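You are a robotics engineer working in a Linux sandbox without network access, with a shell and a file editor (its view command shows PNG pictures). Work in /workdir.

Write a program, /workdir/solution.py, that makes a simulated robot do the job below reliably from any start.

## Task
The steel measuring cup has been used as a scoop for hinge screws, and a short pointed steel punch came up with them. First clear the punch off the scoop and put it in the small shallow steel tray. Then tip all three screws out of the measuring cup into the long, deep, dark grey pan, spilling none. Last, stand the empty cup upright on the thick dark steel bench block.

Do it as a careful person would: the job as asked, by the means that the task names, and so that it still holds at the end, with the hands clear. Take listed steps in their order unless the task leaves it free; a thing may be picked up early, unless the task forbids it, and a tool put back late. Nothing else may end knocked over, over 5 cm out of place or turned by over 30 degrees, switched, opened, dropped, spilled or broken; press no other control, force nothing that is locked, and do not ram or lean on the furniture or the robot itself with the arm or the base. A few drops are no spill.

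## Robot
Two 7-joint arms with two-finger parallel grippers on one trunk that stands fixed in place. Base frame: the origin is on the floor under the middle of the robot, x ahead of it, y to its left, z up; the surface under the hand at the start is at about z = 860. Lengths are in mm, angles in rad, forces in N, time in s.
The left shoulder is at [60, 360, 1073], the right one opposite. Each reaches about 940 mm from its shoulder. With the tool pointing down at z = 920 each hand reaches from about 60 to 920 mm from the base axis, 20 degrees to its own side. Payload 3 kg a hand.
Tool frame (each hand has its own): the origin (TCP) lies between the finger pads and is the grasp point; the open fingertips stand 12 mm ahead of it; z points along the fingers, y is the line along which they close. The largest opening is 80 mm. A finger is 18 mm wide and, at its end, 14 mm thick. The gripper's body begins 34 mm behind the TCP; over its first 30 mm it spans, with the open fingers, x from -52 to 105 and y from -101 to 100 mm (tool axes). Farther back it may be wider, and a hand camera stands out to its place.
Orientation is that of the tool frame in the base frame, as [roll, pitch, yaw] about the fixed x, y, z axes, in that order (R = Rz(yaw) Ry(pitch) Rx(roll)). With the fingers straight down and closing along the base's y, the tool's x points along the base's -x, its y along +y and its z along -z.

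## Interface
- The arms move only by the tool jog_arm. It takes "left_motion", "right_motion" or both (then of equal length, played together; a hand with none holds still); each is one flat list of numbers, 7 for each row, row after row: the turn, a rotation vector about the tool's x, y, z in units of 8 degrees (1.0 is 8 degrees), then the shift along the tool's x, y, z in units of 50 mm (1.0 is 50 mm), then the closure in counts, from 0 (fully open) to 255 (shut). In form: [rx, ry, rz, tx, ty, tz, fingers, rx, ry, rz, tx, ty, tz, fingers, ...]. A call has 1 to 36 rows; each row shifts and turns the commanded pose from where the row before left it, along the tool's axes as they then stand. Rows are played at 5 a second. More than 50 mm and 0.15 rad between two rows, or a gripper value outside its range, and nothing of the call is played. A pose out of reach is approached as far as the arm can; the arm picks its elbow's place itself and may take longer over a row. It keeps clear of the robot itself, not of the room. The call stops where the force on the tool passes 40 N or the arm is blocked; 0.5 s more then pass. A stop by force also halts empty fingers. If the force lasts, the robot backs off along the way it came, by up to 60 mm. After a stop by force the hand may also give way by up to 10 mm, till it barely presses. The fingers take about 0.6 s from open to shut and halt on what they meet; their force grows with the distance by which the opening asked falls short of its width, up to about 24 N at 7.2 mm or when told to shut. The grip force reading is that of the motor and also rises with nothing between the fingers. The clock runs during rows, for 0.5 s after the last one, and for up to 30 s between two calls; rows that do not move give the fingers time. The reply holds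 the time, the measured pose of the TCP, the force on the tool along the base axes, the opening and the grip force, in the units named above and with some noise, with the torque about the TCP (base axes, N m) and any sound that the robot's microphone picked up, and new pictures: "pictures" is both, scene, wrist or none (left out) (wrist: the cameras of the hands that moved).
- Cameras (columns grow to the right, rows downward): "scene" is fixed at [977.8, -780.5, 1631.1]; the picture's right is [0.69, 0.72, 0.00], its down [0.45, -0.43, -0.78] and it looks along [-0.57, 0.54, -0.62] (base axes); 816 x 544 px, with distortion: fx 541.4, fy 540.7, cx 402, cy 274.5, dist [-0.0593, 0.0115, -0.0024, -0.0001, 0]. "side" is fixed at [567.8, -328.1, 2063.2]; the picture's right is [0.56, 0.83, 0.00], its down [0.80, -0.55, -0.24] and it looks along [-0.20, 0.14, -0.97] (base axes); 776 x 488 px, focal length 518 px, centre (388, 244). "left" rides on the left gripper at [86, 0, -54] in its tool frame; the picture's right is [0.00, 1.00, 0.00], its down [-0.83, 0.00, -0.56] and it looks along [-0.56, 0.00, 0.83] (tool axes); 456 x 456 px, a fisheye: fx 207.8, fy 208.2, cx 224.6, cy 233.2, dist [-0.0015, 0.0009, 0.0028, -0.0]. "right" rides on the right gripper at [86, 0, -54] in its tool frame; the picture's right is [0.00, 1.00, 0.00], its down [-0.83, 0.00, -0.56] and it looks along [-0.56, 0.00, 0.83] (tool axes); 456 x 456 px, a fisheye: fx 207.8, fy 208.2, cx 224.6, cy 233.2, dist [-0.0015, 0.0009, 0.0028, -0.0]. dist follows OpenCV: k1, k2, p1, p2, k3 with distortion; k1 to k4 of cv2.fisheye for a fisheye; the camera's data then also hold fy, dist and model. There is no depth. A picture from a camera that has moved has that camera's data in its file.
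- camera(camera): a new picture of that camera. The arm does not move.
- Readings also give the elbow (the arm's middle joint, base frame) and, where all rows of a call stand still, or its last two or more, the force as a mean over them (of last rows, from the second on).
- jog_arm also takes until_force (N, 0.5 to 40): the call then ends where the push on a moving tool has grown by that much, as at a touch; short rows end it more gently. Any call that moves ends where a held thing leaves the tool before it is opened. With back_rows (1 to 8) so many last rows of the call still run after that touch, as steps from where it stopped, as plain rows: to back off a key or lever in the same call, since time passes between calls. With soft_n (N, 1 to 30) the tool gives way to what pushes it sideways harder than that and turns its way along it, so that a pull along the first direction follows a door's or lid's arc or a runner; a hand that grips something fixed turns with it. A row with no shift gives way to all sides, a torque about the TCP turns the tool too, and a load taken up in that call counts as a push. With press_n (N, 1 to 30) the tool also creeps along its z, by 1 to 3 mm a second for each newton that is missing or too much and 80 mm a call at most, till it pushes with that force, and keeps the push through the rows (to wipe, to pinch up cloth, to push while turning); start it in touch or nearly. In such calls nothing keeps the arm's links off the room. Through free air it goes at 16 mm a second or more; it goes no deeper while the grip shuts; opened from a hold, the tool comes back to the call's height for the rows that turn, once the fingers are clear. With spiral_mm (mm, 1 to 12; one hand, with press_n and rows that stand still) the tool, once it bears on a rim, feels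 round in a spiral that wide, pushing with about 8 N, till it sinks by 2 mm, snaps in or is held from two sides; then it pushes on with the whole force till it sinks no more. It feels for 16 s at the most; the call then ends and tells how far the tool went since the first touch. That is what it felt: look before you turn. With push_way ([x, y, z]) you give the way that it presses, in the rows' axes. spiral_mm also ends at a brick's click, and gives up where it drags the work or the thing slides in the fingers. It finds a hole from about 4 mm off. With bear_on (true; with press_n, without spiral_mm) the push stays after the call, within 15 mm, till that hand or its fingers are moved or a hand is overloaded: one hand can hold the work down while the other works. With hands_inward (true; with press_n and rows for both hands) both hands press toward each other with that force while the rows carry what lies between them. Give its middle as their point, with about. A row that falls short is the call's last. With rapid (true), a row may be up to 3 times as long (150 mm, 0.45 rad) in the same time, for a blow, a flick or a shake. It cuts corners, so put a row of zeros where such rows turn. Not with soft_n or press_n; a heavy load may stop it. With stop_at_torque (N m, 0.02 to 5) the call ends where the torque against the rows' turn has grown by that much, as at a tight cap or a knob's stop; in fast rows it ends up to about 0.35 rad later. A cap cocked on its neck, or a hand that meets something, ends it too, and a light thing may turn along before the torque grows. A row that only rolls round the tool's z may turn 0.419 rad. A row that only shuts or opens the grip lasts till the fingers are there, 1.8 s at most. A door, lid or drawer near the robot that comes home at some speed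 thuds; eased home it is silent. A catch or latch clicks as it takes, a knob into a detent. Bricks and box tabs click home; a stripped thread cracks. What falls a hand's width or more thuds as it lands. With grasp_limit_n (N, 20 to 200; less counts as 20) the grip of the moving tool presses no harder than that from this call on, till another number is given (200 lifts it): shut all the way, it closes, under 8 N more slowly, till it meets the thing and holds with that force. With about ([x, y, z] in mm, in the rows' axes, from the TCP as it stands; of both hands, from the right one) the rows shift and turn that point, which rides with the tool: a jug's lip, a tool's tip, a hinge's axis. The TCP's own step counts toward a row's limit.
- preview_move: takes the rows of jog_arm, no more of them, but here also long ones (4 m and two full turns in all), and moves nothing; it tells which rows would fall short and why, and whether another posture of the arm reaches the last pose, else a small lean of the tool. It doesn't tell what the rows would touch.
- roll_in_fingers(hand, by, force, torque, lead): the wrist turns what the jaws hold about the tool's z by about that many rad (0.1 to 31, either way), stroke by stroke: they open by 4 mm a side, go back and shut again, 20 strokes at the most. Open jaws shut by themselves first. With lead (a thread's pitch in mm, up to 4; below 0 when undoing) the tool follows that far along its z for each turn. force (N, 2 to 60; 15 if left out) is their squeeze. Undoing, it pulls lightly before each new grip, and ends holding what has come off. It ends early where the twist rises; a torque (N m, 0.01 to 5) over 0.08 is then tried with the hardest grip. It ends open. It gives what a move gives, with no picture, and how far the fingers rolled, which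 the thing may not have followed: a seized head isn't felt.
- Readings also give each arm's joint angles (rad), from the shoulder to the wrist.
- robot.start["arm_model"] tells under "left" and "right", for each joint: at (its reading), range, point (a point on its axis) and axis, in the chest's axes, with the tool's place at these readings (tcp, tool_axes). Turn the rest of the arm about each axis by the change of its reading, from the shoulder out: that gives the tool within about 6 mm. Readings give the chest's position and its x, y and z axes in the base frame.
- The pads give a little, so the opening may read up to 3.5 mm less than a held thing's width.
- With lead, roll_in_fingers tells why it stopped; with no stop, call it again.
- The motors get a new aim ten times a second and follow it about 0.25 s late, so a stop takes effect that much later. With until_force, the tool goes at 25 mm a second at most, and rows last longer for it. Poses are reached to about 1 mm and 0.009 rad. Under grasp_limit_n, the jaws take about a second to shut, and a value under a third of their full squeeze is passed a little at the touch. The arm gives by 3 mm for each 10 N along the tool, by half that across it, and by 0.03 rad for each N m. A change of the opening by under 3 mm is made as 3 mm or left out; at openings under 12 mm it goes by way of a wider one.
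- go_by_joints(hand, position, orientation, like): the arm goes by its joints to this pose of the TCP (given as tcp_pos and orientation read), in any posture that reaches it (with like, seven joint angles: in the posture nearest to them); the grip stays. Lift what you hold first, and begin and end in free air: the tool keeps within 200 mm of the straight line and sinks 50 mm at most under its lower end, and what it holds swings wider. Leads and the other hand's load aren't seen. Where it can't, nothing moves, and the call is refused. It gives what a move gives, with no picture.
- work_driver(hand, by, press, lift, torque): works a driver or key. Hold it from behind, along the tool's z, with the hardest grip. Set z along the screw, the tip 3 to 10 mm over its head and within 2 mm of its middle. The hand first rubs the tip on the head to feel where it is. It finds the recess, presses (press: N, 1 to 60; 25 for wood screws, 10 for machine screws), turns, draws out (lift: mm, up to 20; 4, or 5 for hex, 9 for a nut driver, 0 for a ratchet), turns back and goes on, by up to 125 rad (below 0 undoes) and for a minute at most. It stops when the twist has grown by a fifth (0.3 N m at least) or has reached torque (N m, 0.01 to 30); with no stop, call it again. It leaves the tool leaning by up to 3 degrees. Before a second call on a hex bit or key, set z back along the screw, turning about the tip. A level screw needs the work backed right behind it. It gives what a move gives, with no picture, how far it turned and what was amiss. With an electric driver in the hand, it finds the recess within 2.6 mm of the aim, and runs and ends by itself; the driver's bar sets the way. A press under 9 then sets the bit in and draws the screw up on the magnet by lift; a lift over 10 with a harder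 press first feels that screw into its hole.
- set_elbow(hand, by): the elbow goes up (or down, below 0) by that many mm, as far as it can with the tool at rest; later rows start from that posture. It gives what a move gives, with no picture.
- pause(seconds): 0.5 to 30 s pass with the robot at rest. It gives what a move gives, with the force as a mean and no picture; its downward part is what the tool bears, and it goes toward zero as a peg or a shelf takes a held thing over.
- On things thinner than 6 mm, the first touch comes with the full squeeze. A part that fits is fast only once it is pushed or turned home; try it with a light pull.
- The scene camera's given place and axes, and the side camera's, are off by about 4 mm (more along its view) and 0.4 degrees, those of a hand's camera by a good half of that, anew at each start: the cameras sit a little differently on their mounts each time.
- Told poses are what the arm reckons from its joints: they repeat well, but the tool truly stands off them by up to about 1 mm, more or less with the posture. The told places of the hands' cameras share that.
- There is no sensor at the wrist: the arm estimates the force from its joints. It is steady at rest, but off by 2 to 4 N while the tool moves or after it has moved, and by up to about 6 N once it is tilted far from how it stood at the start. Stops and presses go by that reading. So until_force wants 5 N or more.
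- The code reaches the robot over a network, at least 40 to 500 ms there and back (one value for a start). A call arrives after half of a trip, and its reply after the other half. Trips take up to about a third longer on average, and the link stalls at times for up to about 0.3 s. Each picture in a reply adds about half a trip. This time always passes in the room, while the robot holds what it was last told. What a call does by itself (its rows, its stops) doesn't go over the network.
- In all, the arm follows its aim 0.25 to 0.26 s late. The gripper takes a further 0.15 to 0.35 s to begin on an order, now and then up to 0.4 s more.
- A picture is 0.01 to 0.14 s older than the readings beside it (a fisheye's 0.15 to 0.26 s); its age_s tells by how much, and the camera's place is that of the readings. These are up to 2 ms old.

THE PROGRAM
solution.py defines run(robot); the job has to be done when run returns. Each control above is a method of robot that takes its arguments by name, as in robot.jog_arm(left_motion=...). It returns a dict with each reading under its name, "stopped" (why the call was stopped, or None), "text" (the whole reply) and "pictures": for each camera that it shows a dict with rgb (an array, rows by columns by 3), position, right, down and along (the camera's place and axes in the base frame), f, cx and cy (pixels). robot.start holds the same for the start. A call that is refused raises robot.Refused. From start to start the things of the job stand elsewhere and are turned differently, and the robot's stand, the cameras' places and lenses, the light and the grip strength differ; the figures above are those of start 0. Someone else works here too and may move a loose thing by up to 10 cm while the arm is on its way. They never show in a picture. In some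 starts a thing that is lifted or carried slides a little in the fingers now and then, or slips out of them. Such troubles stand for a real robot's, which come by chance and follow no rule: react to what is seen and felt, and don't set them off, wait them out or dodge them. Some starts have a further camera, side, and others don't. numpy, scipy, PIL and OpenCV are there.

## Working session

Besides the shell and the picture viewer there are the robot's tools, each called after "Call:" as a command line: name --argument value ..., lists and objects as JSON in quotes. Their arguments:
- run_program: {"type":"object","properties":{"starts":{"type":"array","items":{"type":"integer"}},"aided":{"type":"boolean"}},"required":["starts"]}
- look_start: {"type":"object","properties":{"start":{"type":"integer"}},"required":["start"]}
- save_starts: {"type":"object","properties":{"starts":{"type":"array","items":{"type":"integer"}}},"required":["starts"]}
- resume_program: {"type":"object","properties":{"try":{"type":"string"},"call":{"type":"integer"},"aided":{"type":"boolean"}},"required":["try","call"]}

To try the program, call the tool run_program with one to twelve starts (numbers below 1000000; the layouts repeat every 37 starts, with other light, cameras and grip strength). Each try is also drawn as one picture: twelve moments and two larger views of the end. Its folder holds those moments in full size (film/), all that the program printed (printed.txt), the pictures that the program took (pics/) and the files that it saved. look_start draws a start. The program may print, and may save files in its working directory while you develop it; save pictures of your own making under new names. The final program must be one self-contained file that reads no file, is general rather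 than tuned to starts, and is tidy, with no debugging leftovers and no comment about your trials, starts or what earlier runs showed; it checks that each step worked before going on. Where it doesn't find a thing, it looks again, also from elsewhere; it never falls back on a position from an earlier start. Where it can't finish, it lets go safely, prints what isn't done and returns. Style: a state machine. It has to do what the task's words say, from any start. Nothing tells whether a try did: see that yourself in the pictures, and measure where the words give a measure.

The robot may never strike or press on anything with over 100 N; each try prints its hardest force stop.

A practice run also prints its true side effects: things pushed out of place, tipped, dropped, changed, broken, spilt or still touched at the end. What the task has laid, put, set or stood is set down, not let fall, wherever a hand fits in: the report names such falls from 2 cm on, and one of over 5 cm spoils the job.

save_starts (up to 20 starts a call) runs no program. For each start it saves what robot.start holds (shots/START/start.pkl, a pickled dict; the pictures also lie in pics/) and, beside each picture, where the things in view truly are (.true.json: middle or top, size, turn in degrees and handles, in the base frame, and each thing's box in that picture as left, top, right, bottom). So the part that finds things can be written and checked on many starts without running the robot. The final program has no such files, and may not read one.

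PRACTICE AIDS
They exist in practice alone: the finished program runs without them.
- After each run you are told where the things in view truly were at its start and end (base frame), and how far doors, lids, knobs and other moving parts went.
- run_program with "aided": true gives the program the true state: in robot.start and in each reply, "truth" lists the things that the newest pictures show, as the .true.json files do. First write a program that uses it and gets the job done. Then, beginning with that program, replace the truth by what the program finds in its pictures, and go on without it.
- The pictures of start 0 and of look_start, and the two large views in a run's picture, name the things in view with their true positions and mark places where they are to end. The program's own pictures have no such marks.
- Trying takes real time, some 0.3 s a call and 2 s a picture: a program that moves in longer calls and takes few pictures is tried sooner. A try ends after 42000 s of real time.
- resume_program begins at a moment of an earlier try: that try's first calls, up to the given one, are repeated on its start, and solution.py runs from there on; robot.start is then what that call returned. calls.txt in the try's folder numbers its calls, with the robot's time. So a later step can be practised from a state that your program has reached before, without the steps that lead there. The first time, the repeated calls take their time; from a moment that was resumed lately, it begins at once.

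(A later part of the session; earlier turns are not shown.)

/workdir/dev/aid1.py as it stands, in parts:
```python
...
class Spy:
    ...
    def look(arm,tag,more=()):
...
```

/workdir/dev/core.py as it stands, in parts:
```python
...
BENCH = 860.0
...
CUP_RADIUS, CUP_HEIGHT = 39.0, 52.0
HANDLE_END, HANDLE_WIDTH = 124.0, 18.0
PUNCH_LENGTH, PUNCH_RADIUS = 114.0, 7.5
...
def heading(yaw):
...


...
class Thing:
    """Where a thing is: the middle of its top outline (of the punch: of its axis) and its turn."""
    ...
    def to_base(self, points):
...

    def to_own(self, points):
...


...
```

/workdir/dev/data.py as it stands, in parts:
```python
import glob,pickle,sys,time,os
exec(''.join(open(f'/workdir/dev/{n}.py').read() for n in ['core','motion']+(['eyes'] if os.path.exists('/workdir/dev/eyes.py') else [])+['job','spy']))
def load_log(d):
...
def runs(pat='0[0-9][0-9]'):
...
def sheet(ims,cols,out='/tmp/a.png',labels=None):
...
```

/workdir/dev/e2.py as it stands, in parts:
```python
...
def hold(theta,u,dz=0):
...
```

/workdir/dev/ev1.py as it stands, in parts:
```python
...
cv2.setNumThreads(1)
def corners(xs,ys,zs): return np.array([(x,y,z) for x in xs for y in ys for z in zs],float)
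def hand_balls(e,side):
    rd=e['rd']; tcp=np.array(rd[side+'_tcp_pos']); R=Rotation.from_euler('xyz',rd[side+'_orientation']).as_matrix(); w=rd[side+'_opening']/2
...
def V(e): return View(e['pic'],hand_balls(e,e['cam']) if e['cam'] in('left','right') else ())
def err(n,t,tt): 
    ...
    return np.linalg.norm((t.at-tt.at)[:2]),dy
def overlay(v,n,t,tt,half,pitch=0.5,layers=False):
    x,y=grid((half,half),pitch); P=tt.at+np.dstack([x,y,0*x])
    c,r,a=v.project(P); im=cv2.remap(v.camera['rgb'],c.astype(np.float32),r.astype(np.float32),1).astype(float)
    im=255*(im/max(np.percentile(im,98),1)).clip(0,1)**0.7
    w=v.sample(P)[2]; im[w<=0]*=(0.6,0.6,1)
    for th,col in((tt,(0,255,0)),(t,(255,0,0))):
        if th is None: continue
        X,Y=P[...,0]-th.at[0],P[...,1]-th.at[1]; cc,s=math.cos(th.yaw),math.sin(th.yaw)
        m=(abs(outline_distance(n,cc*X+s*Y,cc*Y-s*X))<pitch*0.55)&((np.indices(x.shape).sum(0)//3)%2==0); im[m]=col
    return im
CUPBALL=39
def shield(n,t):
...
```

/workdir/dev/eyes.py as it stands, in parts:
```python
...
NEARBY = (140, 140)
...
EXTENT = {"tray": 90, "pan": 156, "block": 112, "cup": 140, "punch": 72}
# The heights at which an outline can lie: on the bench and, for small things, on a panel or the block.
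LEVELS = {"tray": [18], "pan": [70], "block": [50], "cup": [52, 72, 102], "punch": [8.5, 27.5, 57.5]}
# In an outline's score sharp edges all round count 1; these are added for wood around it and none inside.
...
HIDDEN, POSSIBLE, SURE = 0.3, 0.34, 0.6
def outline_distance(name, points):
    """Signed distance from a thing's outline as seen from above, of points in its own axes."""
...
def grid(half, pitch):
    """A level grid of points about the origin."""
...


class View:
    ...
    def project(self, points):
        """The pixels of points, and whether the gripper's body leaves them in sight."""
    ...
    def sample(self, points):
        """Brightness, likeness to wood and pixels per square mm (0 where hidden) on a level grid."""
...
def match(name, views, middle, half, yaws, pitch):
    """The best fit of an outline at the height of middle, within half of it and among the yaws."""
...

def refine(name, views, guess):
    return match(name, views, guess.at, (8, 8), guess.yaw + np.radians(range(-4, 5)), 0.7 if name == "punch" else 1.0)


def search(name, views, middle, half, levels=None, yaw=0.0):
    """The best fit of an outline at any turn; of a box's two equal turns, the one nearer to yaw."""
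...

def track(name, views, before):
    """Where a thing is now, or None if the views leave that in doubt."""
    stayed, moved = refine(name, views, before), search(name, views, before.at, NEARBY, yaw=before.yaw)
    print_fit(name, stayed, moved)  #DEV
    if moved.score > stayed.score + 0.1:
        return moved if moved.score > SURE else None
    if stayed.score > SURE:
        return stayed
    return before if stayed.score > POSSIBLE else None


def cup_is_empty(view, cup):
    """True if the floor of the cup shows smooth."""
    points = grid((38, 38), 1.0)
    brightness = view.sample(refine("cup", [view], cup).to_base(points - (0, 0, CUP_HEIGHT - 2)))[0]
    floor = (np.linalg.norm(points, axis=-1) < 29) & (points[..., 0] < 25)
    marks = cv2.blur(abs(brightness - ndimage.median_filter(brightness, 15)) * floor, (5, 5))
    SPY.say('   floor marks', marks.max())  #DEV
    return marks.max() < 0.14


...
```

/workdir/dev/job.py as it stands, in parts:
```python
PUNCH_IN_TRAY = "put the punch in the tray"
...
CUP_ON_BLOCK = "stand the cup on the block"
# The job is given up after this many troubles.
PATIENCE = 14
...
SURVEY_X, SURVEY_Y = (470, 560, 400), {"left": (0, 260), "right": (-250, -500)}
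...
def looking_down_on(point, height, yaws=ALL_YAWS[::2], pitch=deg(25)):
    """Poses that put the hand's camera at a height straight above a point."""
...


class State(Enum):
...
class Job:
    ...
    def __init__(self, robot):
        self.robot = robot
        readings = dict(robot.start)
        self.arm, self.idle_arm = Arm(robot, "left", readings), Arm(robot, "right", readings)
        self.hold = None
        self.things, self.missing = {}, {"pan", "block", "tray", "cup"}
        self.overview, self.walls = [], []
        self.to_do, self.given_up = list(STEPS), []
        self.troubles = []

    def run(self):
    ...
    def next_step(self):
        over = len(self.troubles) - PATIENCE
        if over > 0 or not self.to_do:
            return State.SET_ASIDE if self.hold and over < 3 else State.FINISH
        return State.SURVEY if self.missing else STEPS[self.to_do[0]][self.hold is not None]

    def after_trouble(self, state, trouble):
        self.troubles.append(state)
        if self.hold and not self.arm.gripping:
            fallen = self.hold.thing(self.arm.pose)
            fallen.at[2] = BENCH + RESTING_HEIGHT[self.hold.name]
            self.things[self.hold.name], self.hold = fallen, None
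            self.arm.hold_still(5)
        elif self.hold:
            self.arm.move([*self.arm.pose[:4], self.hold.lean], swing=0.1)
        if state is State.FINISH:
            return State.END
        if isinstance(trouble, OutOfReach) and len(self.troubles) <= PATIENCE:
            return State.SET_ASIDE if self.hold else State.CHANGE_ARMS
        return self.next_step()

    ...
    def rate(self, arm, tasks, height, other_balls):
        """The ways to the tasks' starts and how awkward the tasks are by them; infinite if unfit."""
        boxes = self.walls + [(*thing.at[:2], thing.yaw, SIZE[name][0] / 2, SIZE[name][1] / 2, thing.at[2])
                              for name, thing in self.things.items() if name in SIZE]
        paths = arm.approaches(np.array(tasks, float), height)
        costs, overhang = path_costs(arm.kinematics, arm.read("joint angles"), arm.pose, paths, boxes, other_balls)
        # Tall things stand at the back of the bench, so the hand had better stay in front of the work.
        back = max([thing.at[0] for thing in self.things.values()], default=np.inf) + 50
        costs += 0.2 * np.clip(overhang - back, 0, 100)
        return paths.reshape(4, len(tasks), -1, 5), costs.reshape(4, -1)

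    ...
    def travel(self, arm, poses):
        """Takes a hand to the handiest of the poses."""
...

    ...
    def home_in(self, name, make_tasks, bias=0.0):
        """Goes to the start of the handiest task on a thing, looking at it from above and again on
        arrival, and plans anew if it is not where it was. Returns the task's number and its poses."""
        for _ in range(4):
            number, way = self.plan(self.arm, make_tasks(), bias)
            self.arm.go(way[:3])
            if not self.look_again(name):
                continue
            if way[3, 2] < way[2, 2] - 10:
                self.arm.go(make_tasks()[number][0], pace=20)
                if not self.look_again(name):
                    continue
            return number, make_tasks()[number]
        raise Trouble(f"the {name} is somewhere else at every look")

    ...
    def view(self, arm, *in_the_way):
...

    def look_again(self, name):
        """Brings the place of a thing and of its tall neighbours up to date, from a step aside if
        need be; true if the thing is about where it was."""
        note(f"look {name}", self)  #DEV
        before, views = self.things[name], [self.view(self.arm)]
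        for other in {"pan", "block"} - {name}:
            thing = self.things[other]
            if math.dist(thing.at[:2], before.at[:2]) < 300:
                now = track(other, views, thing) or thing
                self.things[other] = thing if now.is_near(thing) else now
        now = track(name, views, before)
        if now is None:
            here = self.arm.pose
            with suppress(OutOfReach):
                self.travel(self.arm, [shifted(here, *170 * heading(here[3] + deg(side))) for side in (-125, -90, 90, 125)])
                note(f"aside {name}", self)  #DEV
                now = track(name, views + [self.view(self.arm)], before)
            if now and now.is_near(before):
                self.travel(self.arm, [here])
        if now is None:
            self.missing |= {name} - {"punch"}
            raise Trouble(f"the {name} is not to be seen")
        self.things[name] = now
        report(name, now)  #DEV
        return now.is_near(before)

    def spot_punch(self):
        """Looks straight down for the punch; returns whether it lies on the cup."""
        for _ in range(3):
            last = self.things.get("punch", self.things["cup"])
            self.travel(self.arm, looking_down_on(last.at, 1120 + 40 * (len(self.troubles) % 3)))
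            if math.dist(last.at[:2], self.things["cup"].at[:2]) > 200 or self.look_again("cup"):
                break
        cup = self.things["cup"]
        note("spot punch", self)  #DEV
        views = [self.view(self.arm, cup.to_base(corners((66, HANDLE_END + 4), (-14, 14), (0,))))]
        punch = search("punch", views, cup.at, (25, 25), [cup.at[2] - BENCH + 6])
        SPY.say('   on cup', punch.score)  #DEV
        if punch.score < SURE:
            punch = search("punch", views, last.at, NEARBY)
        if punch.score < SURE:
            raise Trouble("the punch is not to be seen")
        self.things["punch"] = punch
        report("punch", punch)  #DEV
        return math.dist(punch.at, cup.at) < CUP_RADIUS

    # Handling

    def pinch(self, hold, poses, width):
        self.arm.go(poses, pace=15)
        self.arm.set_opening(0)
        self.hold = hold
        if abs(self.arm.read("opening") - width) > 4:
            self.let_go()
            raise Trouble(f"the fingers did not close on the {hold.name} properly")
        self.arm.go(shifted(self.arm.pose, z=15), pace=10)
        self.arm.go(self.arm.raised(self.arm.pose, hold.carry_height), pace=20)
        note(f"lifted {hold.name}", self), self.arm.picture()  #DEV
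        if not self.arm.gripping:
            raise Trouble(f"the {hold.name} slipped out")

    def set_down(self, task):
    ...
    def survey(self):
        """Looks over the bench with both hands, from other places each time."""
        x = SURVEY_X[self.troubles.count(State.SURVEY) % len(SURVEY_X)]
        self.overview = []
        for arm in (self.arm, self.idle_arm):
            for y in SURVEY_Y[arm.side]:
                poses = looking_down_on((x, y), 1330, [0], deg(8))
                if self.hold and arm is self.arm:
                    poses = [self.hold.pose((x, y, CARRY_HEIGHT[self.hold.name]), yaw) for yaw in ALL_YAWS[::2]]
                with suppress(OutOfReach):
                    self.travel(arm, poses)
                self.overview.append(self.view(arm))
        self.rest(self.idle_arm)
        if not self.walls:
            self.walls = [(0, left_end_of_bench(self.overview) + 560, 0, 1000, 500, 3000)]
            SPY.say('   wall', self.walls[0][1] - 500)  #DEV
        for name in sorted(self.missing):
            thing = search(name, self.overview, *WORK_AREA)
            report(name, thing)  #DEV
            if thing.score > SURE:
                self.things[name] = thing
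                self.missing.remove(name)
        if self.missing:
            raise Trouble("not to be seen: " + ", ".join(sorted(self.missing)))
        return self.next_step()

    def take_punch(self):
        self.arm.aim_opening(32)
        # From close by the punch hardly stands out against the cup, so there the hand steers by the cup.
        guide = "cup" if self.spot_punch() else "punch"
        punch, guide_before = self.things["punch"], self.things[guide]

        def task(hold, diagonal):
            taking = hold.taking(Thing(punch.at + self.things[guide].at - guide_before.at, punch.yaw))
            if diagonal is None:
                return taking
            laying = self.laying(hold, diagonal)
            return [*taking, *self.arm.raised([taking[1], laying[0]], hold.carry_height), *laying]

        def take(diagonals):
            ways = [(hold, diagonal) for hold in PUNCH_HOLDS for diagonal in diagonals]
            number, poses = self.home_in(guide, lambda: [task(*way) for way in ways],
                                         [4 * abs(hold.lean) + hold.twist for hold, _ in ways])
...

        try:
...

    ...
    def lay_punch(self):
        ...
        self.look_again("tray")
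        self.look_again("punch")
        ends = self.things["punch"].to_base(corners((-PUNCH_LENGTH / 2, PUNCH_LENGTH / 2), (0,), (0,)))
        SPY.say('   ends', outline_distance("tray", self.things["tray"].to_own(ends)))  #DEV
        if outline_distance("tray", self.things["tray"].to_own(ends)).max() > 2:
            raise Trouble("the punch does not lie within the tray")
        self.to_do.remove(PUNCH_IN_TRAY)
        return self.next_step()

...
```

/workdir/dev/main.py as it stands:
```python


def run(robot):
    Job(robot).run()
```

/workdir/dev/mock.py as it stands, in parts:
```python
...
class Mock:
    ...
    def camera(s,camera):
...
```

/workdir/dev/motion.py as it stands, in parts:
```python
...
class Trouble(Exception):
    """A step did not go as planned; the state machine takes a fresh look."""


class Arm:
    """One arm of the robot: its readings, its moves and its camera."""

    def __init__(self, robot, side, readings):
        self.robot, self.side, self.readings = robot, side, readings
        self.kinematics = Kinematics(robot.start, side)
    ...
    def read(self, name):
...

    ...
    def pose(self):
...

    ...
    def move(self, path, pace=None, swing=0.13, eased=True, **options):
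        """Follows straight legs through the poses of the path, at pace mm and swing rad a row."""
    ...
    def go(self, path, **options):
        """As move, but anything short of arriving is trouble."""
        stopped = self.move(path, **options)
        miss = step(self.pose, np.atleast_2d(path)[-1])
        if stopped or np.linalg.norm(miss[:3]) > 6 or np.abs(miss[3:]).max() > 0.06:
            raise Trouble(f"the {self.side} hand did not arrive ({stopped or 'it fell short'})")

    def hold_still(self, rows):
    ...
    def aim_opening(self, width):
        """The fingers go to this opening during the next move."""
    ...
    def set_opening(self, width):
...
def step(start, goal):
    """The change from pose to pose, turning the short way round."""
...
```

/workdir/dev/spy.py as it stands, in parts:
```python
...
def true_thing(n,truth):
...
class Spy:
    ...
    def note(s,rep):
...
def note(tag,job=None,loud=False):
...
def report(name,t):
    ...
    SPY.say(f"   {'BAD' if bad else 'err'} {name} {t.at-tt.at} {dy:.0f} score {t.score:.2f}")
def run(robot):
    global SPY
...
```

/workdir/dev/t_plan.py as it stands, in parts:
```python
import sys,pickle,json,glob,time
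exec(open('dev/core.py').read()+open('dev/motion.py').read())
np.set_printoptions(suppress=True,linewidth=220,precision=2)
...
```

Call:
run_program --starts '[8,9,24]' --aided true

```text
start 8: the program ran to its end; ended at 187 s after 95 calls; force stops 0; side effects: none; picture: runs/013_start8/film.png
truly, at the start (base frame, mm): centre punch middle [452.0, 299.0, 918.0], turned -91.0 degrees; screw tray middle [657.0, 14.0, 869.0], turned 156.0 degrees; measuring cup middle [450.0, 342.0, 886.0], turned 90.0 degrees; degreasing pan middle [377.0, 40.0, 895.0], turned -95.0 degrees; hinge screw middle [440.0, 312.0, 870.0], turned -90.0 degrees; hinge screw middle [440.0, 288.0, 870.0], turned -90.0 degrees; steel bench block middle [469.0, -228.0, 885.0], turned -95.0 degrees; locker box door panel middle [686.0, 326.0, 870.0], turned -92.0 degrees; right fixing tab middle [922.0, -10.0, 1125.0], turned to 50.0 degrees (shut 0.0, open 60.0); locker box door stop middle [833.0, 258.0, 985.0], turned to 40.0 degrees (shut -45.0, open 60.0); screwdriver middle [657.0, -156.0, 872.0], turned -10.0 degrees; locker box hinge middle [834.0, -5.0, 985.0], turned to 0.0 degrees (shut 0.0, open 95.0); left fixing tab middle [923.0, 220.0, 1125.0], turned to 50.0 degrees (shut 0.0, open 60.0)
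truly, at the end (base frame, mm): centre punch middle [660.0, 16.0, 869.0], turned -80.0 degrees; screw tray middle [657.0, 14.0, 869.0], turned 156.0 degrees; measuring cup middle [430.0, -250.0, 936.0], turned -150.0 degrees; degreasing pan middle [377.0, 40.0, 895.0], turned -95.0 degrees; hinge screw middle [358.0, 120.0, 868.0], turned -29.0 degrees; hinge screw middle [381.0, 85.0, 868.0], turned 180.0 degrees; steel bench block middle [469.0, -228.0, 885.0], turned -95.0 degrees; vice jaw middle [299.0, -800.0, 930.0], slid to 0.0 (shut 0.0, open 80.0); vice screw bar middle [225.0, -800.0, 906.0], turned to 0.0 degrees (shut 0.0, open 200.0)
truly, parts that move: right fixing tab turns from 0 (shut) to 60 (open) degrees: 50 at the start, 50 to 50 on the way, 50 at the end; locker box door stop turns from -45 (shut) to 60 (open) degrees: 40 at the start, 40 to 40 on the way, 40 at the end; locker box hinge turns from 0 (shut) to 95 (open) degrees: 0 at the start, 0 to 0 on the way, 0 at the end; left fixing tab turns from 0 (shut) to 60 (open) degrees: 50 at the start, 50 to 50 on the way, 50 at the end; bench grinder wheels turns from 0 (shut) to 180 (open) degrees: 0 at the start, 0 to 0 on the way, 0 at the end; vice jaw slides from 0 (shut) to 80 (open) mm: 0 at the start, 0 to 0 on the way, 0 at the end; vice screw bar turns from 0 (shut) to 200 (open) degrees: 0 at the start, 0 to 0 on the way, 0 at the end; left bench drawer slides from 0 (shut) to 320 (open) mm: 0 at the start, 0 to 0 on the way, 0 at the end
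The job is done.

start 9: the program ran to its end; ended at 150 s after 98 calls; force stops 0; side effects: none; picture: runs/013_start9/film.png
truly, at the start (base frame, mm): centre punch middle [401.0, 249.0, 918.0], turned -91.0 degrees; screw tray middle [673.0, -36.0, 869.0], turned -26.0 degrees; measuring cup middle [400.0, 292.0, 886.0], turned 90.0 degrees; degreasing pan middle [340.0, -39.0, 895.0], turned -157.0 degrees; hinge screw middle [390.0, 262.0, 870.0], turned -90.0 degrees; hinge screw middle [390.0, 238.0, 870.0], turned -90.0 degrees; hinge screw middle [412.0, 250.0, 870.0], turned -90.0 degrees; steel bench block middle [402.0, -232.0, 885.0], turned -6.0 degrees; right fixing tab middle [872.0, -60.0, 1125.0], turned to 50.0 degrees (shut 0.0, open 60.0); locker box hinge middle [784.0, -55.0, 985.0], turned to 0.0 degrees (shut 0.0, open 95.0); screwdriver middle [607.0, -206.0, 872.0], turned -10.0 degrees; left fixing tab middle [872.0, 170.0, 1125.0], turned to 50.0 degrees (shut 0.0, open 60.0); locker box door stop middle [783.0, 208.0, 985.0], turned to 40.0 degrees (shut -45.0, open 60.0); ball-peen hammer middle [674.0, -296.0, 873.0], turned -2.0 degrees; steel offcut middle [525.0, -397.0, 866.0], turned -85.0 degrees; locker box door panel middle [635.0, 276.0, 870.0], turned -92.0 degrees
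truly, at the end (base frame, mm): centre punch middle [673.0, -36.0, 869.0], turned -82.0 degrees; screw tray middle [673.0, -36.0, 869.0], turned -26.0 degrees; measuring cup middle [362.0, -225.0, 936.0], turned 165.0 degrees; degreasing pan middle [340.0, -39.0, 895.0], turned -157.0 degrees; hinge screw middle [425.0, 8.0, 870.0], turned -7.0 degrees; hinge screw middle [371.0, -50.0, 868.0], turned -111.0 degrees; hinge screw middle [434.0, -44.0, 868.0], turned 105.0 degrees; steel bench block middle [402.0, -232.0, 885.0], turned -6.0 degrees; vice jaw middle [250.0, -850.0, 930.0], slid to 0.0 (shut 0.0, open 80.0); vice screw bar middle [175.0, -850.0, 906.0], turned to 0.0 degrees (shut 0.0, open 200.0)
truly, parts that move: right fixing tab turns from 0 (shut) to 60 (open) degrees: 50 at the start, 50 to 50 on the way, 50 at the end; locker box hinge turns from 0 (shut) to 95 (open) degrees: 0 at the start, 0 to 0 on the way, 0 at the end; left fixing tab turns from 0 (shut) to 60 (open) degrees: 50 at the start, 50 to 50 on the way, 50 at the end; locker box door stop turns from -45 (shut) to 60 (open) degrees: 40 at the start, 40 to 40 on the way, 40 at the end; bent end of the strip turns from 0 (shut) to 60 (open) degrees: 35 at the start, 35 to 35 on the way, 35 at the end; bench grinder wheels turns from 0 (shut) to 180 (open) degrees: 0 at the start, 0 to 0 on the way, 0 at the end; vice jaw slides from 0 (shut) to 80 (open) mm: 0 at the start, 0 to 0 on the way, 0 at the end; vice screw bar turns from 0 (shut) to 200 (open) degrees: 0 at the start, 0 to 0 on the way, 0 at the end
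The job is done.

start 24: the program ran to its end; ended at 128 s after 87 calls; force stops 8, the hardest at 58 N; side effects: none; picture: runs/013_start24/film.png
truly, at the start (base frame, mm): centre punch middle [451.0, 99.0, 918.0], turned -91.0 degrees; screw tray middle [717.0, -127.0, 869.0], turned -116.0 degrees; measuring cup middle [450.0, 142.0, 886.0], turned 90.0 degrees; degreasing pan middle [395.0, -174.0, 895.0], turned 4.0 degrees; hinge screw middle [440.0, 112.0, 870.0], turned -90.0 degrees; steel bench block middle [416.0, -638.0, 885.0], turned 49.0 degrees; left fixing tab middle [922.0, 20.0, 1125.0], turned to 50.0 degrees (shut 0.0, open 60.0); locker box door stop middle [833.0, 58.0, 985.0], turned to 40.0 degrees (shut -45.0, open 60.0); locker box door panel middle [685.0, 126.0, 870.0], turned -92.0 degrees; spare locker key middle [610.0, -85.0, 862.0], turned -20.0 degrees; screwdriver middle [657.0, -356.0, 872.0], turned -10.0 degrees
truly, at the end (base frame, mm): centre punch middle [720.0, -123.0, 869.0], turned -61.0 degrees; screw tray middle [717.0, -127.0, 869.0], turned -116.0 degrees; measuring cup middle [450.0, 142.0, 886.0], turned 90.0 degrees; degreasing pan middle [395.0, -174.0, 895.0], turned 4.0 degrees; hinge screw middle [440.0, 112.0, 870.0], turned -90.0 degrees; steel bench block middle [416.0, -638.0, 885.0], turned 49.0 degrees
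truly, parts that move: left fixing tab turns from 0 (shut) to 60 (open) degrees: 50 at the start, 50 to 50 on the way, 50 at the end; locker box door stop turns from -45 (shut) to 60 (open) degrees: 40 at the start, 40 to 40 on the way, 40 at the end; locker box hinge turns from 0 (shut) to 95 (open) degrees: 0 at the start, 0 to 0 on the way, 0 at the end; right fixing tab turns from 0 (shut) to 60 (open) degrees: 50 at the start, 50 to 50 on the way, 50 at the end
LAY_PUNCH: the punch does not lie within the tray
TAKE_PUNCH: the left arm has no way there
TAKE_PUNCH: the right hand did not arrive (it fell short)
TAKE_PUNCH: the right hand did not arrive (stopped in row 3 (right hand): the force on the tool passed its limit at 53 N (the readings are from after the stop); the commanded pose is now the measured one)
TAKE_PUNCH: the right hand did not arrive (stopped in row 4 (right hand): the force on the tool passed its limit at 58 N (the readings are from after the stop); the commanded pose is now the measured one)
TAKE_PUNCH: the right hand did not arrive (it fell short)
TAKE_PUNCH: the right hand did not arrive (stopped in row 3 (right hand): the force on the tool passed its limit at 49 N (the readings are from after the stop); the commanded pose is now the measured one)
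TAKE_PUNCH: the right hand did not arrive (stopped in row 4 (right hand): the force on the tool passed its limit at 57 N (the readings are from after the stop); the commanded pose is now the measured one)
TAKE_PUNCH: the right hand did not arrive (it fell short)
TAKE_PUNCH: the right hand did not arrive (stopped in row 3 (right hand): the force on the tool passed its limit at 49 N (the readings are from after the stop); the commanded pose is now the measured one)
TAKE_PUNCH: the right hand did not arrive (stopped in row 4 (right hand): the force on the tool passed its limit at 51 N (the readings are from after the stop); the commanded pose is now the measured one)
TAKE_PUNCH: the right hand did not arrive (it fell short)
TAKE_PUNCH: the right hand did not arrive (stopped in row 3 (right hand): the force on the tool passed its limit at 49 N (the readings are from after the stop); the commanded pose is now the measured one)
TAKE_PUNCH: the right hand did not arrive (stopped in row 4 (right hand): the force on the tool passed its limit at 54 N (the readings are from after the stop); the commanded pose is now the measured one)
TAKE_PUNCH: the right hand did not arrive (it fell short)
Not done: put the punch in the tray; tip all the screws into the pan; stand the cup on the block
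```

```bash
cd /workdir && head -60 runs/013_start24/dev.txt | cut -c1-230; echo ....; cat runs/013_start8/dev.txt | cut -c1-130
```

```text
   0.0 SURVEY
  18.8    wall 528.0
  18.8    err block [-4.  2.  0.] 0 score 1.02
  18.8    err cup [-1.   1.5  0. ] 0 score 0.83
  18.8    err pan [2. 4. 0.] 0 score 0.97
  18.8    err tray [-3. -1.  0.] -1 score 0.85
  18.8 TAKE_PUNCH
  34.9       track pan stay 0.69 moved 0.69 d=0
  34.9       track cup stay 0.84 moved 0.84 d=0
  34.9    err cup [0.  3.5 0. ] -1 score 0.84
  39.6    on cup 0.7348383665084839
  39.6    err punch [-1.6  2.   0. ] 1 score 0.73
  44.7       track pan stay 0.52 moved 0.52 d=0
  44.7       track cup stay 0.76 moved 0.76 d=0
  44.7    err cup [-1.   3.5  0. ] 0 score 0.76
  50.4       track pan stay 0.47 moved 0.47 d=0
  50.4       track cup stay 0.71 moved 0.71 d=0
  50.4    err cup [-1.   3.5  0. ] 0 score 0.71
  61.2    inhand [lifted punch] punch [ 3.2 -0.2 -0.3] tilt 2 dyaw -1 open 14.3 33.1
  61.2 LAY_PUNCH
  67.2    inhand [look tray] punch [ 3.  -0.6 -2.5] tilt 3 dyaw 0 open 14.3 32.6
  67.2       track tray stay 0.85 moved 0.85 d=0
  67.2    err tray [-2.  2.  0.] 0 score 0.85
  70.8    inhand [look tray] punch [ 2.8 -0.7 -1.9] tilt 3 dyaw 0 open 14.3 33.5
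  70.8       track tray stay 0.68 moved 0.68 d=0
  70.8    err tray [-2.  2.  0.] -1 score 0.68
  75.3 down dz=1.4
  81.1    LEFT [look tray] centre punch [720.0, -123.0, 869.0] -61.0 tilt 0
  81.1       track tray stay 0.95 moved 0.95 d=0
  81.1    err tray [-3.  2.  0.] 0 score 0.95
  83.1       track punch stay 0.55 moved 0.78 d=183
  83.1    BAD punch [ 145.1 -101.1   48.5] 139 score 0.78
  83.1    ends [190.1  79.5]
  83.1    TROUBLE the punch does not lie within the tray
  83.1 TAKE_PUNCH
  83.1    plan left  cost 102.5 rank inf [ 2. 50.  0. 51.  0.  0.  0.  0.] [ 29. -30. 270. 270.] 25.0
  83.1    TROUBLE the left arm has no way there
  83.1 CHANGE_ARMS
  90.8 TAKE_PUNCH
  96.7    TROUBLE the right hand did not arrive (it fell short)
  96.7 TAKE_PUNCH
  98.2    STOP [TAKE_PUNCH] stopped in row 3 (right hand): the force on the tool passed its limit at 53 N (the readings are from after the stop); th [817.8, -198.7, 1125.9] 31.6
  98.2    TROUBLE the right hand did not arrive (stopped in row 3 (right hand): the force on the tool passed its limit at 53 N (the readings are from after the stop); the commanded pose is now the measured one)
  98.2 TAKE_PUNCH
 100.0    STOP [TAKE_PUNCH] stopped in row 4 (right hand): the force on the tool passed its limit at 58 N (the readings are from after the stop); th [819.0, -198.0, 1127.1] 32.4
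 100.0    TROUBLE the right hand did not arrive (stopped in row 4 (right hand): the force on the tool passed its limit at 58 N (the readings are from after the stop); the commanded pose is now the measured one)
 100.0 TAKE_PUNCH
 101.9    TROUBLE the right hand did not arrive (it fell short)
 101.9 TAKE_PUNCH
 103.5    STOP [TAKE_PUNCH] stopped in row 3 (right hand): the force on the tool passed its limit at 49 N (the readings are from after the stop); th [819.5, -197.2, 1127.3] 32.1
 103.5    TROUBLE the right hand did not arrive (stopped in row 3 (right hand): the force on the tool passed its limit at 49 N (the readings are from after the stop); the commanded pose is now the measured one)
 103.5 TAKE_PUNCH
 105.2    STOP [TAKE_PUNCH] stopped in row 4 (right hand): the force on the tool passed its limit at 57 N (the readings are from after the stop); th [820.3, -196.5, 1127.2] 32.1
 105.2    TROUBLE the right hand did not arrive (stopped in row 4 (right hand): the force on the tool passed its limit at 57 N (the readings are from after the stop); the commanded pose is now the measured one)
 105.2 TAKE_PUNCH
 107.1    TROUBLE the right hand did not arrive (it fell short)
 107.1 TAKE_PUNCH
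 108.8    STOP [TAKE_PUNCH] stopped in row 3 (right hand): the force on the tool passed its limit at 49 N (the readings are from after the stop); th [819.9, -195.5, 1127.5] 32.1
 108.8    TROUBLE the right hand did not arrive (stopped in row 3 (right hand): the force on the tool passed its limit at 49 N (the readings are from after the stop); the commanded pose is now the measured one)
 108.8 TAKE_PUNCH
....
   0.0 SURVEY
   0.0    plan left  cost 67.2 rank inf [ 1.  0.  0.  0.  0.  0.  0. 67.] [0. 0. 0. 0.] 8.0
  19.6    wall 728.0
  19.6    err block [-1.  0.  0.] 0 score 1.05
  19.6    err cup [-4.   2.5  0. ] 0 score 0.83
  19.6    err pan [-1.  4.  0.] 0 score 1.04
  19.6    err tray [-5.  1.  0.] 0 score 0.89
  19.6 TAKE_PUNCH
  35.5       track pan stay 0.73 moved 0.73 d=0
  35.5       track cup stay 0.81 moved 0.81 d=0
  35.5    err cup [-3.   2.5  0. ] 0 score 0.81
  40.7    on cup 0.7085071206092834
  40.7    err punch [-6.3  1.   0. ] 0 score 0.71
  45.9       track pan stay 0.60 moved 0.60 d=0
  45.9       track cup stay 0.76 moved 0.76 d=0
  45.9    err cup [-4.   3.5  0. ] 0 score 0.76
  52.4       track pan stay 0.47 moved 0.47 d=85
  52.4       track cup stay 0.72 moved 0.72 d=0
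  52.4    err cup [-4.   2.5  0. ] 0 score 0.72
  64.3    inhand [lifted punch] punch [ 7.2  0.2 -0.1] tilt 2 dyaw 0 open 14.3 43.4
  64.3 LAY_PUNCH
  70.8    inhand [look tray] punch [7.5 0.5 0. ] tilt 2 dyaw 0 open 14.3 42.9
  70.8       track pan stay 0.30 moved 0.38 d=123
  70.8       track tray stay 0.82 moved 0.82 d=0
  70.8    err tray [-5.  0.  0.] -1 score 0.82
  75.9    inhand [look tray] punch [6.8 0.7 0.3] tilt 1 dyaw 0 open 14.3 42.5
  75.9       track pan stay 0.30 moved 0.36 d=175
  75.9       track tray stay 0.72 moved 0.72 d=0
  75.9    err tray [-5.  0.  0.] 0 score 0.72
  82.0 down dz=0.4
  88.6    LEFT [look tray] centre punch [660.0, 16.0, 869.0] -80.0 tilt 0
  88.6       track pan stay 0.30 moved 0.45 d=80
  88.6       track tray stay 0.93 moved 0.93 d=0
  88.6    err tray [-5.  0.  0.] -1 score 0.93
  91.7       track pan stay 0.30 moved 0.45 d=81
  91.7       track punch stay 0.84 moved 0.84 d=1
  91.7    err punch [-2.5 -0.3  0.5] 0 score 0.84
  91.7    ends [-15.7  -7.9]
  91.7 TAKE_CUP
 101.4       track pan stay 1.02 moved 1.02 d=0
 101.4       track cup stay 0.92 moved 0.92 d=0
 101.4    err cup [-4.   0.5  0. ] -1 score 0.92
 108.4       track pan stay 0.72 moved 0.72 d=0
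 108.4       track cup stay 0.87 moved 0.87 d=0
 108.4    err cup [-2.  -1.5  0. ] 1 score 0.87
 121.2    inhand [lifted cup] cup [ 1.3 -0.3  0.8] tilt 0 dyaw 0 open 17.8 42.5
 121.2 TIP_CUP
 130.6    inhand [look pan] cup [ 0.8 -0.7  1.2] tilt 1 dyaw 1 open 17.8 42.8
 130.6       track block stay 0.30 moved 0.42 d=116
 130.6       track pan stay 0.63 moved 0.63 d=0
 130.6    err pan [3. 3. 0.] 0 score 0.63
 136.2    inhand [look pan] cup [ 7.4 -0.  20.9] tilt 25 dyaw 0 open 17.8 42.9
 136.2       track block stay 0.35 moved 0.48 d=187
 136.2       track pan stay 0.73 moved 0.73 d=0
 136.2    err pan [3. 4. 0.] 0 score 0.73
 145.8    heard thud, thud
 154.4    inhand [upright] cup [1.4 0.1 0.4] tilt 1 dyaw 0 open 18.4 43.1
 154.4    floor marks 0.022735938
 154.4 STAND_CUP
 160.4    inhand [look block] cup [ 1.2 -1.1 -0.2] tilt 0 dyaw 0 open 18.4 43.7
 160.4       track pan stay 0.79 moved 0.79 d=0
 160.4       track block stay 0.50 moved 0.50 d=0
 160.4    err block [-1.  0.  0.] 0 score 1.05
 166.6 down dz=-0.2
 173.0    LEFT [look cup] measuring cup [430.0, -250.0, 936.0] -150.0 tilt 0
 173.0       track block stay 0.80 moved 0.80 d=0
 173.0       track pan stay 1.03 moved 1.03 d=0
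 173.0       track cup stay 0.64 moved 0.64 d=0
 173.0    err cup [-1.8 -3.2  0. ] -1 score 0.64
 173.0 FINISH
```

View /workdir/runs/013_start24/film.png

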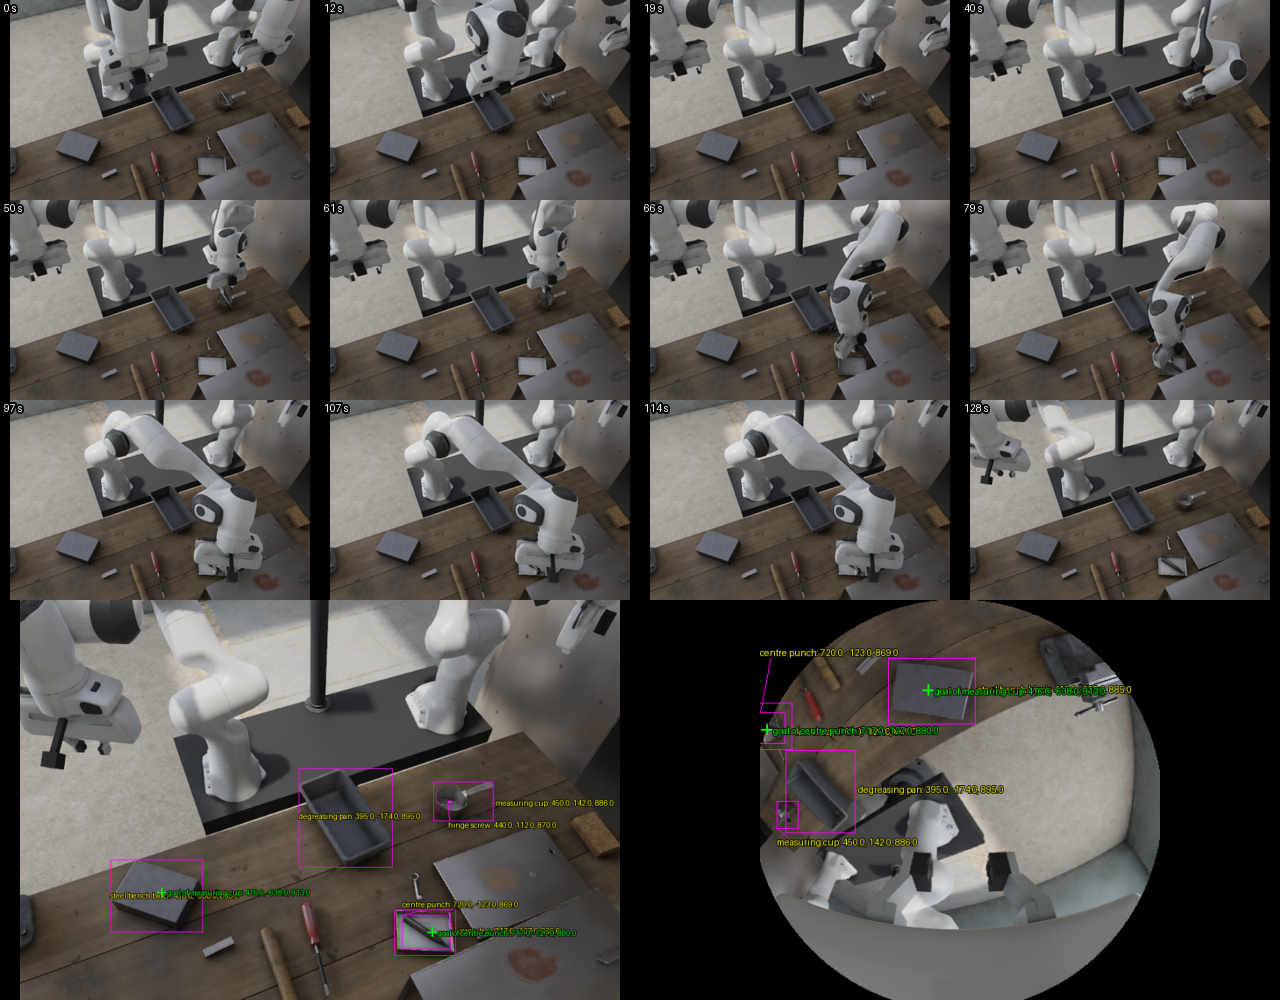

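```bash
cd /workdir && python - <<'E'
s=open('dev/ev1.py').read()
s=s.replace("def corners(xs,ys,zs): return np.array([(x,y,z) for x in xs for y in ys for z in zs],float)\n","")
a=s.index("def overlay"); b=s.index("CUPBALL=39")
s=s[:a]+'''def overlay(v,n,t,tt,half,pitch=0.5):
    P=tt.at+grid((half,half),pitch)
    im=cv2.remap(v.camera['rgb'],np.float32(v.project(P)[0]),None,1).astype(float)
    im=255*(im/max(np.percentile(im,98),1)).clip(0,1)**0.7
    w=v.sample(P)[2]; im[w<=0]*=(0.6,0.6,1)
    for th,col in((tt,(0,255,0)),(t,(255,0,0))):
        if th is None: continue
        m=(abs(outline_distance(n,th.to_own(P)))<pitch*0.55)&((np.indices(P.shape[:2]).sum(0)//3)%2==0); im[m]=col
    return im
class Quiet:
    def say(s,*a): pass
SPY=Quiet()
'''+s[b:]
open('dev/ev1.py','w').write(s)
E
cat > /tmp/e.py <<'E'
exec(open('/workdir/dev/ev1.py').read())
ims=[];lab=[]
for d in runs('013')+runs('00[89]'):
    L=load_log(d)
    e=[e for e in L if e['tag'] in('look tray 2','look punch')][0]; p=true_thing('punch',e['truth']); v=V(e)
    t=match('punch',[v],p.at,(30,30),p.yaw+np.radians(range(-16,17,2)),1.0)
    ims.append(overlay(v,'punch',t,p,80,0.7)); lab.append(f'{d[-2:]} {t.score:.2f} {err("punch",t,p)[0]:.0f}')
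sheet(ims,7,labels=lab)
import cProfile,pstats
e=[e for e in L if e['tag']=='look pan 0'][0]; v=[V(e)]; p=true_thing('pan',e['truth'])
pr=cProfile.Profile(); pr.runcall(track,'pan',v,p); pstats.Stats(pr).sort_stats('tottime').print_stats(6)
E
python /tmp/e.py | cut -c1-150
```

```text
         23928 function calls in 1.012 seconds

   Ordered by: internal time
   List reduced from 122 to 6 due to restriction <6>

   ncalls  tottime  percall  cumtime  percall filename:lineno(function)
       78    0.673    0.009    0.673    0.009 {matchTemplate}
       78    0.134    0.002    0.277    0.004 <string>:431(template)
       78    0.026    0.000    0.031    0.000 <string>:359(box)
      335    0.013    0.000    0.013    0.000 {method 'reduce' of 'numpy.ufunc' objects}
```

View /tmp/a.png

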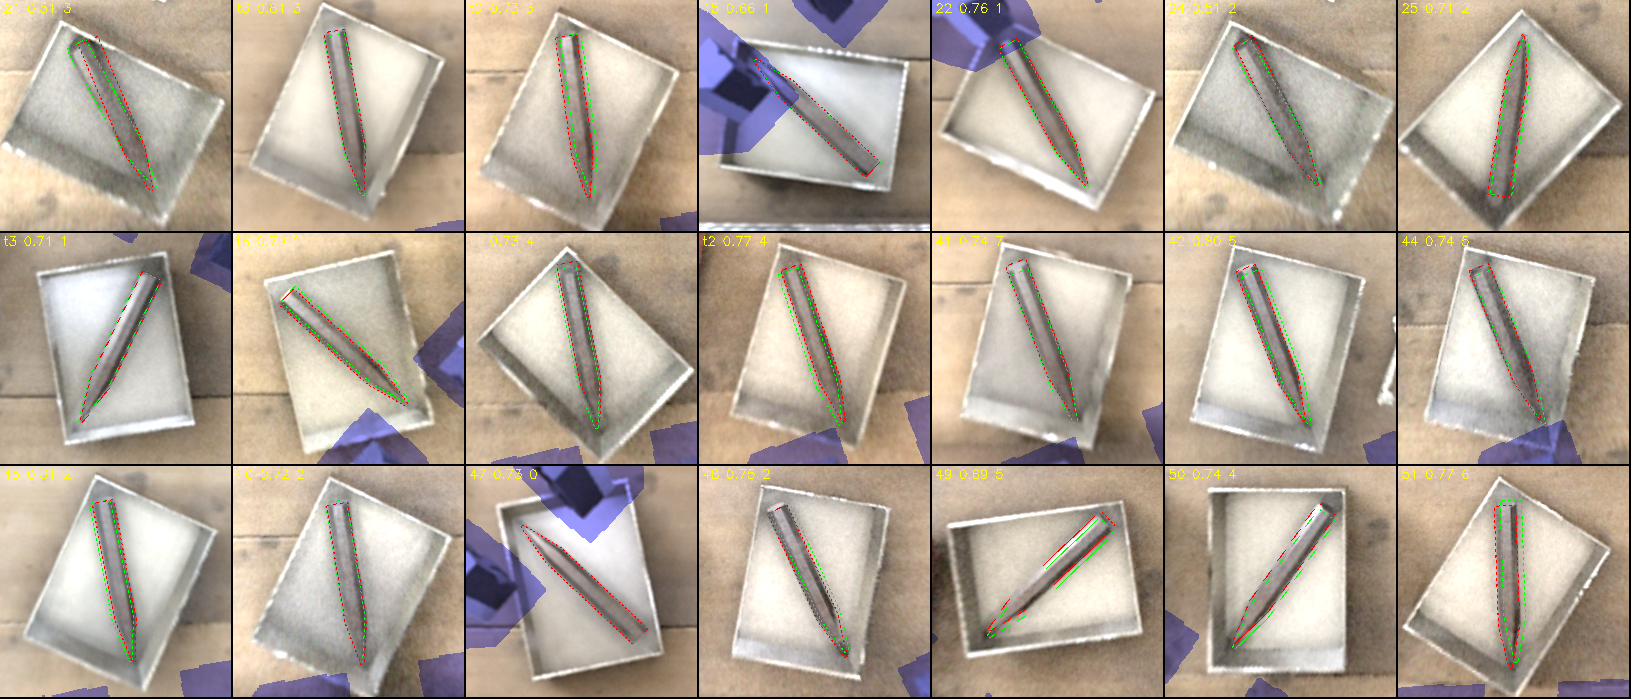

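```bash
cd /workdir && python - <<'E'
import re
def sub(path,*pairs):
    s=open(path).read()
    for a,b in pairs:
        assert s.count(a)==1,(path,a,s.count(a))
        s=s.replace(a,b)
    open(path,'w').write(s)
sub('dev/eyes.py',
('''# The heights at which an outline can lie: on the bench and, for small things, on a panel or the block.
LEVELS = {"tray": [18], "pan": [70], "block": [50], "cup": [52, 72, 102], "punch": [8.5, 27.5, 57.5]}''',
'''# The heights above the bench at which an outline can lie; the cup may stand on a panel or on the block.
LEVELS = {"tray": [18], "pan": [70], "block": [50], "cup": [52, 72, 102], "punch": [8]}'''),
('''def refine(name, views, guess):
    return match(name, views, guess.at, (8, 8), guess.yaw + np.radians(range(-4, 5)), 0.7 if name == "punch" else 1.0)''',
'''def refine(name, views, guess, shift=8, degrees=4):
    return match(name, views, guess.at, (shift, shift), guess.yaw + np.radians(range(-degrees, degrees + 1)), 1.0)'''),
('''def cup_is_empty(''','''def find_punch(views, cup, before):
    """The punch across the cup, or about where it was, or on the bench nearby; None if it is not seen.

    Many an edge looks like it, so the wider the search, the better the fit has to be."""
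    fits = [(search("punch", views, cup.at, (25, 25), [cup.at[2] - BENCH + 6]), 0.55)]
    if before:
        fits += [(refine("punch", views, before, 25, 15), 0.55), (search("punch", views, before.at, NEARBY), 0.8)]
    SPY.say('      punch fits', [round(f.score, 2) for f, _ in fits])  #DEV
    fit, needed = max(fits, key=lambda pair: pair[0].score - pair[1] / 2)
    return fit if fit.score > needed else None


def cup_is_empty('''))
sub('dev/motion.py',
('''    """A step did not go as planned; the state machine takes a fresh look."""
''','''    """A step did not go as planned; the state machine takes a fresh look."""
    weight = 1


class Blocked(Trouble):
    """A hand has met something on its way, which is not to be tried often."""
    weight = 5
'''),
('''        stopped = self.move(path, **options)
        miss = step(self.pose, np.atleast_2d(path)[-1])
        if stopped or''','''        stopped = self.move(path, **options)
        miss = step(self.pose, np.atleast_2d(path)[-1])
        if self.closure == 255 and not self.gripping:
            raise Trouble(f"the {self.side} hand has lost what it held")
        if stopped or'''),
("raise Trouble(f\"the {self.side} hand did not arrive","raise Blocked(f\"the {self.side} hand did not arrive"))
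s=open('dev/job.py').read()
a=s.index("    def spot_punch"); b=s.index("    # Handling")
s=s[:a]+'''    def spot_punch(self):
        """Looks straight down for the punch, from another height at each trouble."""
        for _ in range(3):
            last = self.things.get("punch", self.things["cup"])
            self.travel(self.arm, looking_down_on(last.at, 1120 + 30 * (self.troubles % 3)))
            if math.dist(last.at[:2], self.things["cup"].at[:2]) > 200 or self.look_again("cup"):
                break
        cup = self.things["cup"]
        note("spot punch", self)  #DEV
        handle = cup.to_base(corners((66, HANDLE_END + 4), (-14, 14), (0,)))
        punch = find_punch([self.view(self.arm, handle)], cup, self.things.get("punch") or cup)
        if punch is None:
            raise Trouble("the punch is not to be seen")
        report("punch", punch)  #DEV
        self.things["punch"] = punch

'''+s[b:]
open('dev/job.py','w').write(s)
sub('dev/job.py',
("# The job is given up after this many troubles.","# The job is given up once the weights of its troubles add up to more than this."),
("        self.troubles = []\n","        self.troubles = self.surveys = 0\n"),
("over = len(self.troubles) - PATIENCE","over = self.troubles - PATIENCE"),
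("self.hold and over < 3","self.hold and over < 6"),
("        self.troubles.append(state)\n","        self.troubles += getattr(trouble, \"weight\", 1)\n"),
("and len(self.troubles) <= PATIENCE","and self.troubles <= PATIENCE"),
("        x = SURVEY_X[self.troubles.count(State.SURVEY) % len(SURVEY_X)]\n","        x = SURVEY_X[self.surveys % len(SURVEY_X)]\n        self.surveys += 1\n"),
("back = max([thing.at[0] for thing in self.things.values()], default=np.inf) + 50","back = max([thing.at[0] for name, thing in self.things.items() if name != \"punch\"], default=np.inf) + 50"),
('''        for other in {"pan", "block"} - {name}:
            thing = self.things[other]
            if math.dist(thing.at[:2], before.at[:2]) < 300:''','''        for other in ("pan", "block"):
            thing = self.things[other]
            if name not in ("pan", "block") and math.dist(thing.at[:2], before.at[:2]) < 280:'''),
('''        now = track(name, views, before)
        if now is None:
            here''','''        now = track(name, views, before)
        if now is None:
            here'''),
('''        guide = "cup" if self.spot_punch() else "punch"
''','''        guide = "cup" if math.dist(self.things["punch"].at, self.things["cup"].at) < CUP_RADIUS else "punch"
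'''),
('''        self.arm.aim_opening(32)
''','''        self.arm.aim_opening(32)
        self.spot_punch()
        if self.punch_is_in_tray():
            self.to_do.remove(PUNCH_IN_TRAY)
            return self.next_step()
'''),
('''        self.look_again("punch")
        ends = self.things["punch"].to_base(corners((-PUNCH_LENGTH / 2, PUNCH_LENGTH / 2), (0,), (0,)))
        SPY.say('   ends', outline_distance("tray", self.things["tray"].to_own(ends)))  #DEV
        if outline_distance("tray", self.things["tray"].to_own(ends)).max() > 2:
            raise Trouble("the punch does not lie within the tray")
''','''        note("look punch", self)  #DEV
        self.things["punch"] = refine("punch", [self.view(self.arm)], self.things["punch"], 25, 15)
        report("punch", self.things["punch"])  #DEV
        if self.things["punch"].score < POSSIBLE + 0.05 or not self.punch_is_in_tray():
            raise Trouble("the punch is not seen to lie within the tray")
'''),
('''    # Handling
''','''    def punch_is_in_tray(self):
        ends = self.things["punch"].to_base(corners((-PUNCH_LENGTH / 2, PUNCH_LENGTH / 2), (0,), (0,)))
        SPY.say('   ends', outline_distance("tray", self.things["tray"].to_own(ends)))  #DEV
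        return outline_distance("tray", self.things["tray"].to_own(ends)).max() < 2

    # Handling
'''),
('''        if not self.arm.gripping:
            raise Trouble(f"the {hold.name} slipped out")
''',''),
('''        if not self.arm.gripping:
            raise Trouble("the cup slipped out")
''',''),
('''            self.arm.go(way[:3])
            if not self.look_again(name):''','''            way = fault(self, name, way)  #DEV
            self.arm.go(way[:3])
            if not self.look_again(name):'''),
('''        for _ in range(4):
            number, way''','''        fault(self, name)  #DEV
        for _ in range(4):
            number, way'''))
sub('dev/eyes.py',
('''def track(name, views, before):
    """Where a thing is now, or None if the views leave that in doubt."""
    stayed, moved = refine(name, views, before), search(name, views, before.at, NEARBY, yaw=before.yaw)
''','''def track(name, views, before):
    """Where a thing is now, or None if the views leave that in doubt."""
    stayed = refine(name, views, before)
    moved = stayed if name == "punch" else search(name, views, before.at, NEARBY, yaw=before.yaw)
'''),
('''    fits = [(search("punch", views, cup.at, (25, 25), [cup.at[2] - BENCH + 6]), 0.55)]
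    if before:
        fits += [(refine("punch", views, before, 25, 15), 0.55), (search("punch", views, before.at, NEARBY), 0.8)]
''','''    fits = [(search("punch", views, cup.at, (25, 25), [cup.at[2] - BENCH + 6]), 0.55)]
    if fits[0][0].score < 0.65:
        fits += [(refine("punch", views, before, 25, 15), 0.55), (search("punch", views, before.at, NEARBY), 0.8)]
'''))
sub('dev/spy.py',("def run(robot):",'''FAULTS={}
def fault(job,name,way=None):
    """practice only: pretend a thing was moved (shift the belief) or drop what is held on the way"""
    f=FAULTS.get(name)
    if not f: return way
    rng=np.random.default_rng(int(job.arm.pose[0]*100))
    if way is None and f[0]=='shift':
        f.pop(0); t=job.things[name]; o=rng.uniform(40,100)*heading(rng.uniform(0,6.3))
        job.things[name]=Thing(t.at+o,t.yaw+rng.uniform(-.2,.2)); SPY.say('   FAULT shift',name,o)
    elif way is not None and isinstance(f[0],float):
        part=f.pop(0); a=job.arm; a.go([way[0],way[0]+part*step(way[0],way[1])]); SPY.say('   FAULT drop',a.pose[:3])
        a.set_opening(30); a.set_opening(0)
    return way
def run(robot):'''))
E
cat > dev/build.sh <<'E'
#!/bin/bash
# build.sh dev ['{faults}'] | final
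cd /workdir
case $1 in
dev) cat dev/core.py dev/motion.py dev/eyes.py dev/job.py dev/spy.py > solution.py; echo "FAULTS=${2:-dict()}" >> solution.py;;
final) cat dev/core.py dev/motion.py dev/eyes.py dev/job.py dev/main.py | grep -v '#DEV' > solution.py;;
esac
python -m py_compile solution.py && wc -l solution.py
E
cat > dev/show.sh <<'E'
#!/bin/bash
for d in "$@"; do echo "== $d $(tail -1 $d/printed.txt)"; grep -E "BAD|TROUBLE|FAULT|STOP|MOVED|PREVIEW|LEFT \[[^l]|punch fits|wall|SET_ASIDE" $d/dev.txt | grep -v wall | cut -c1-170; done
E
dev/build.sh dev "{'tray':[0.5,'shift'],'pan':['shift'],'block':['shift']}"
```

```text
1021 solution.py
```

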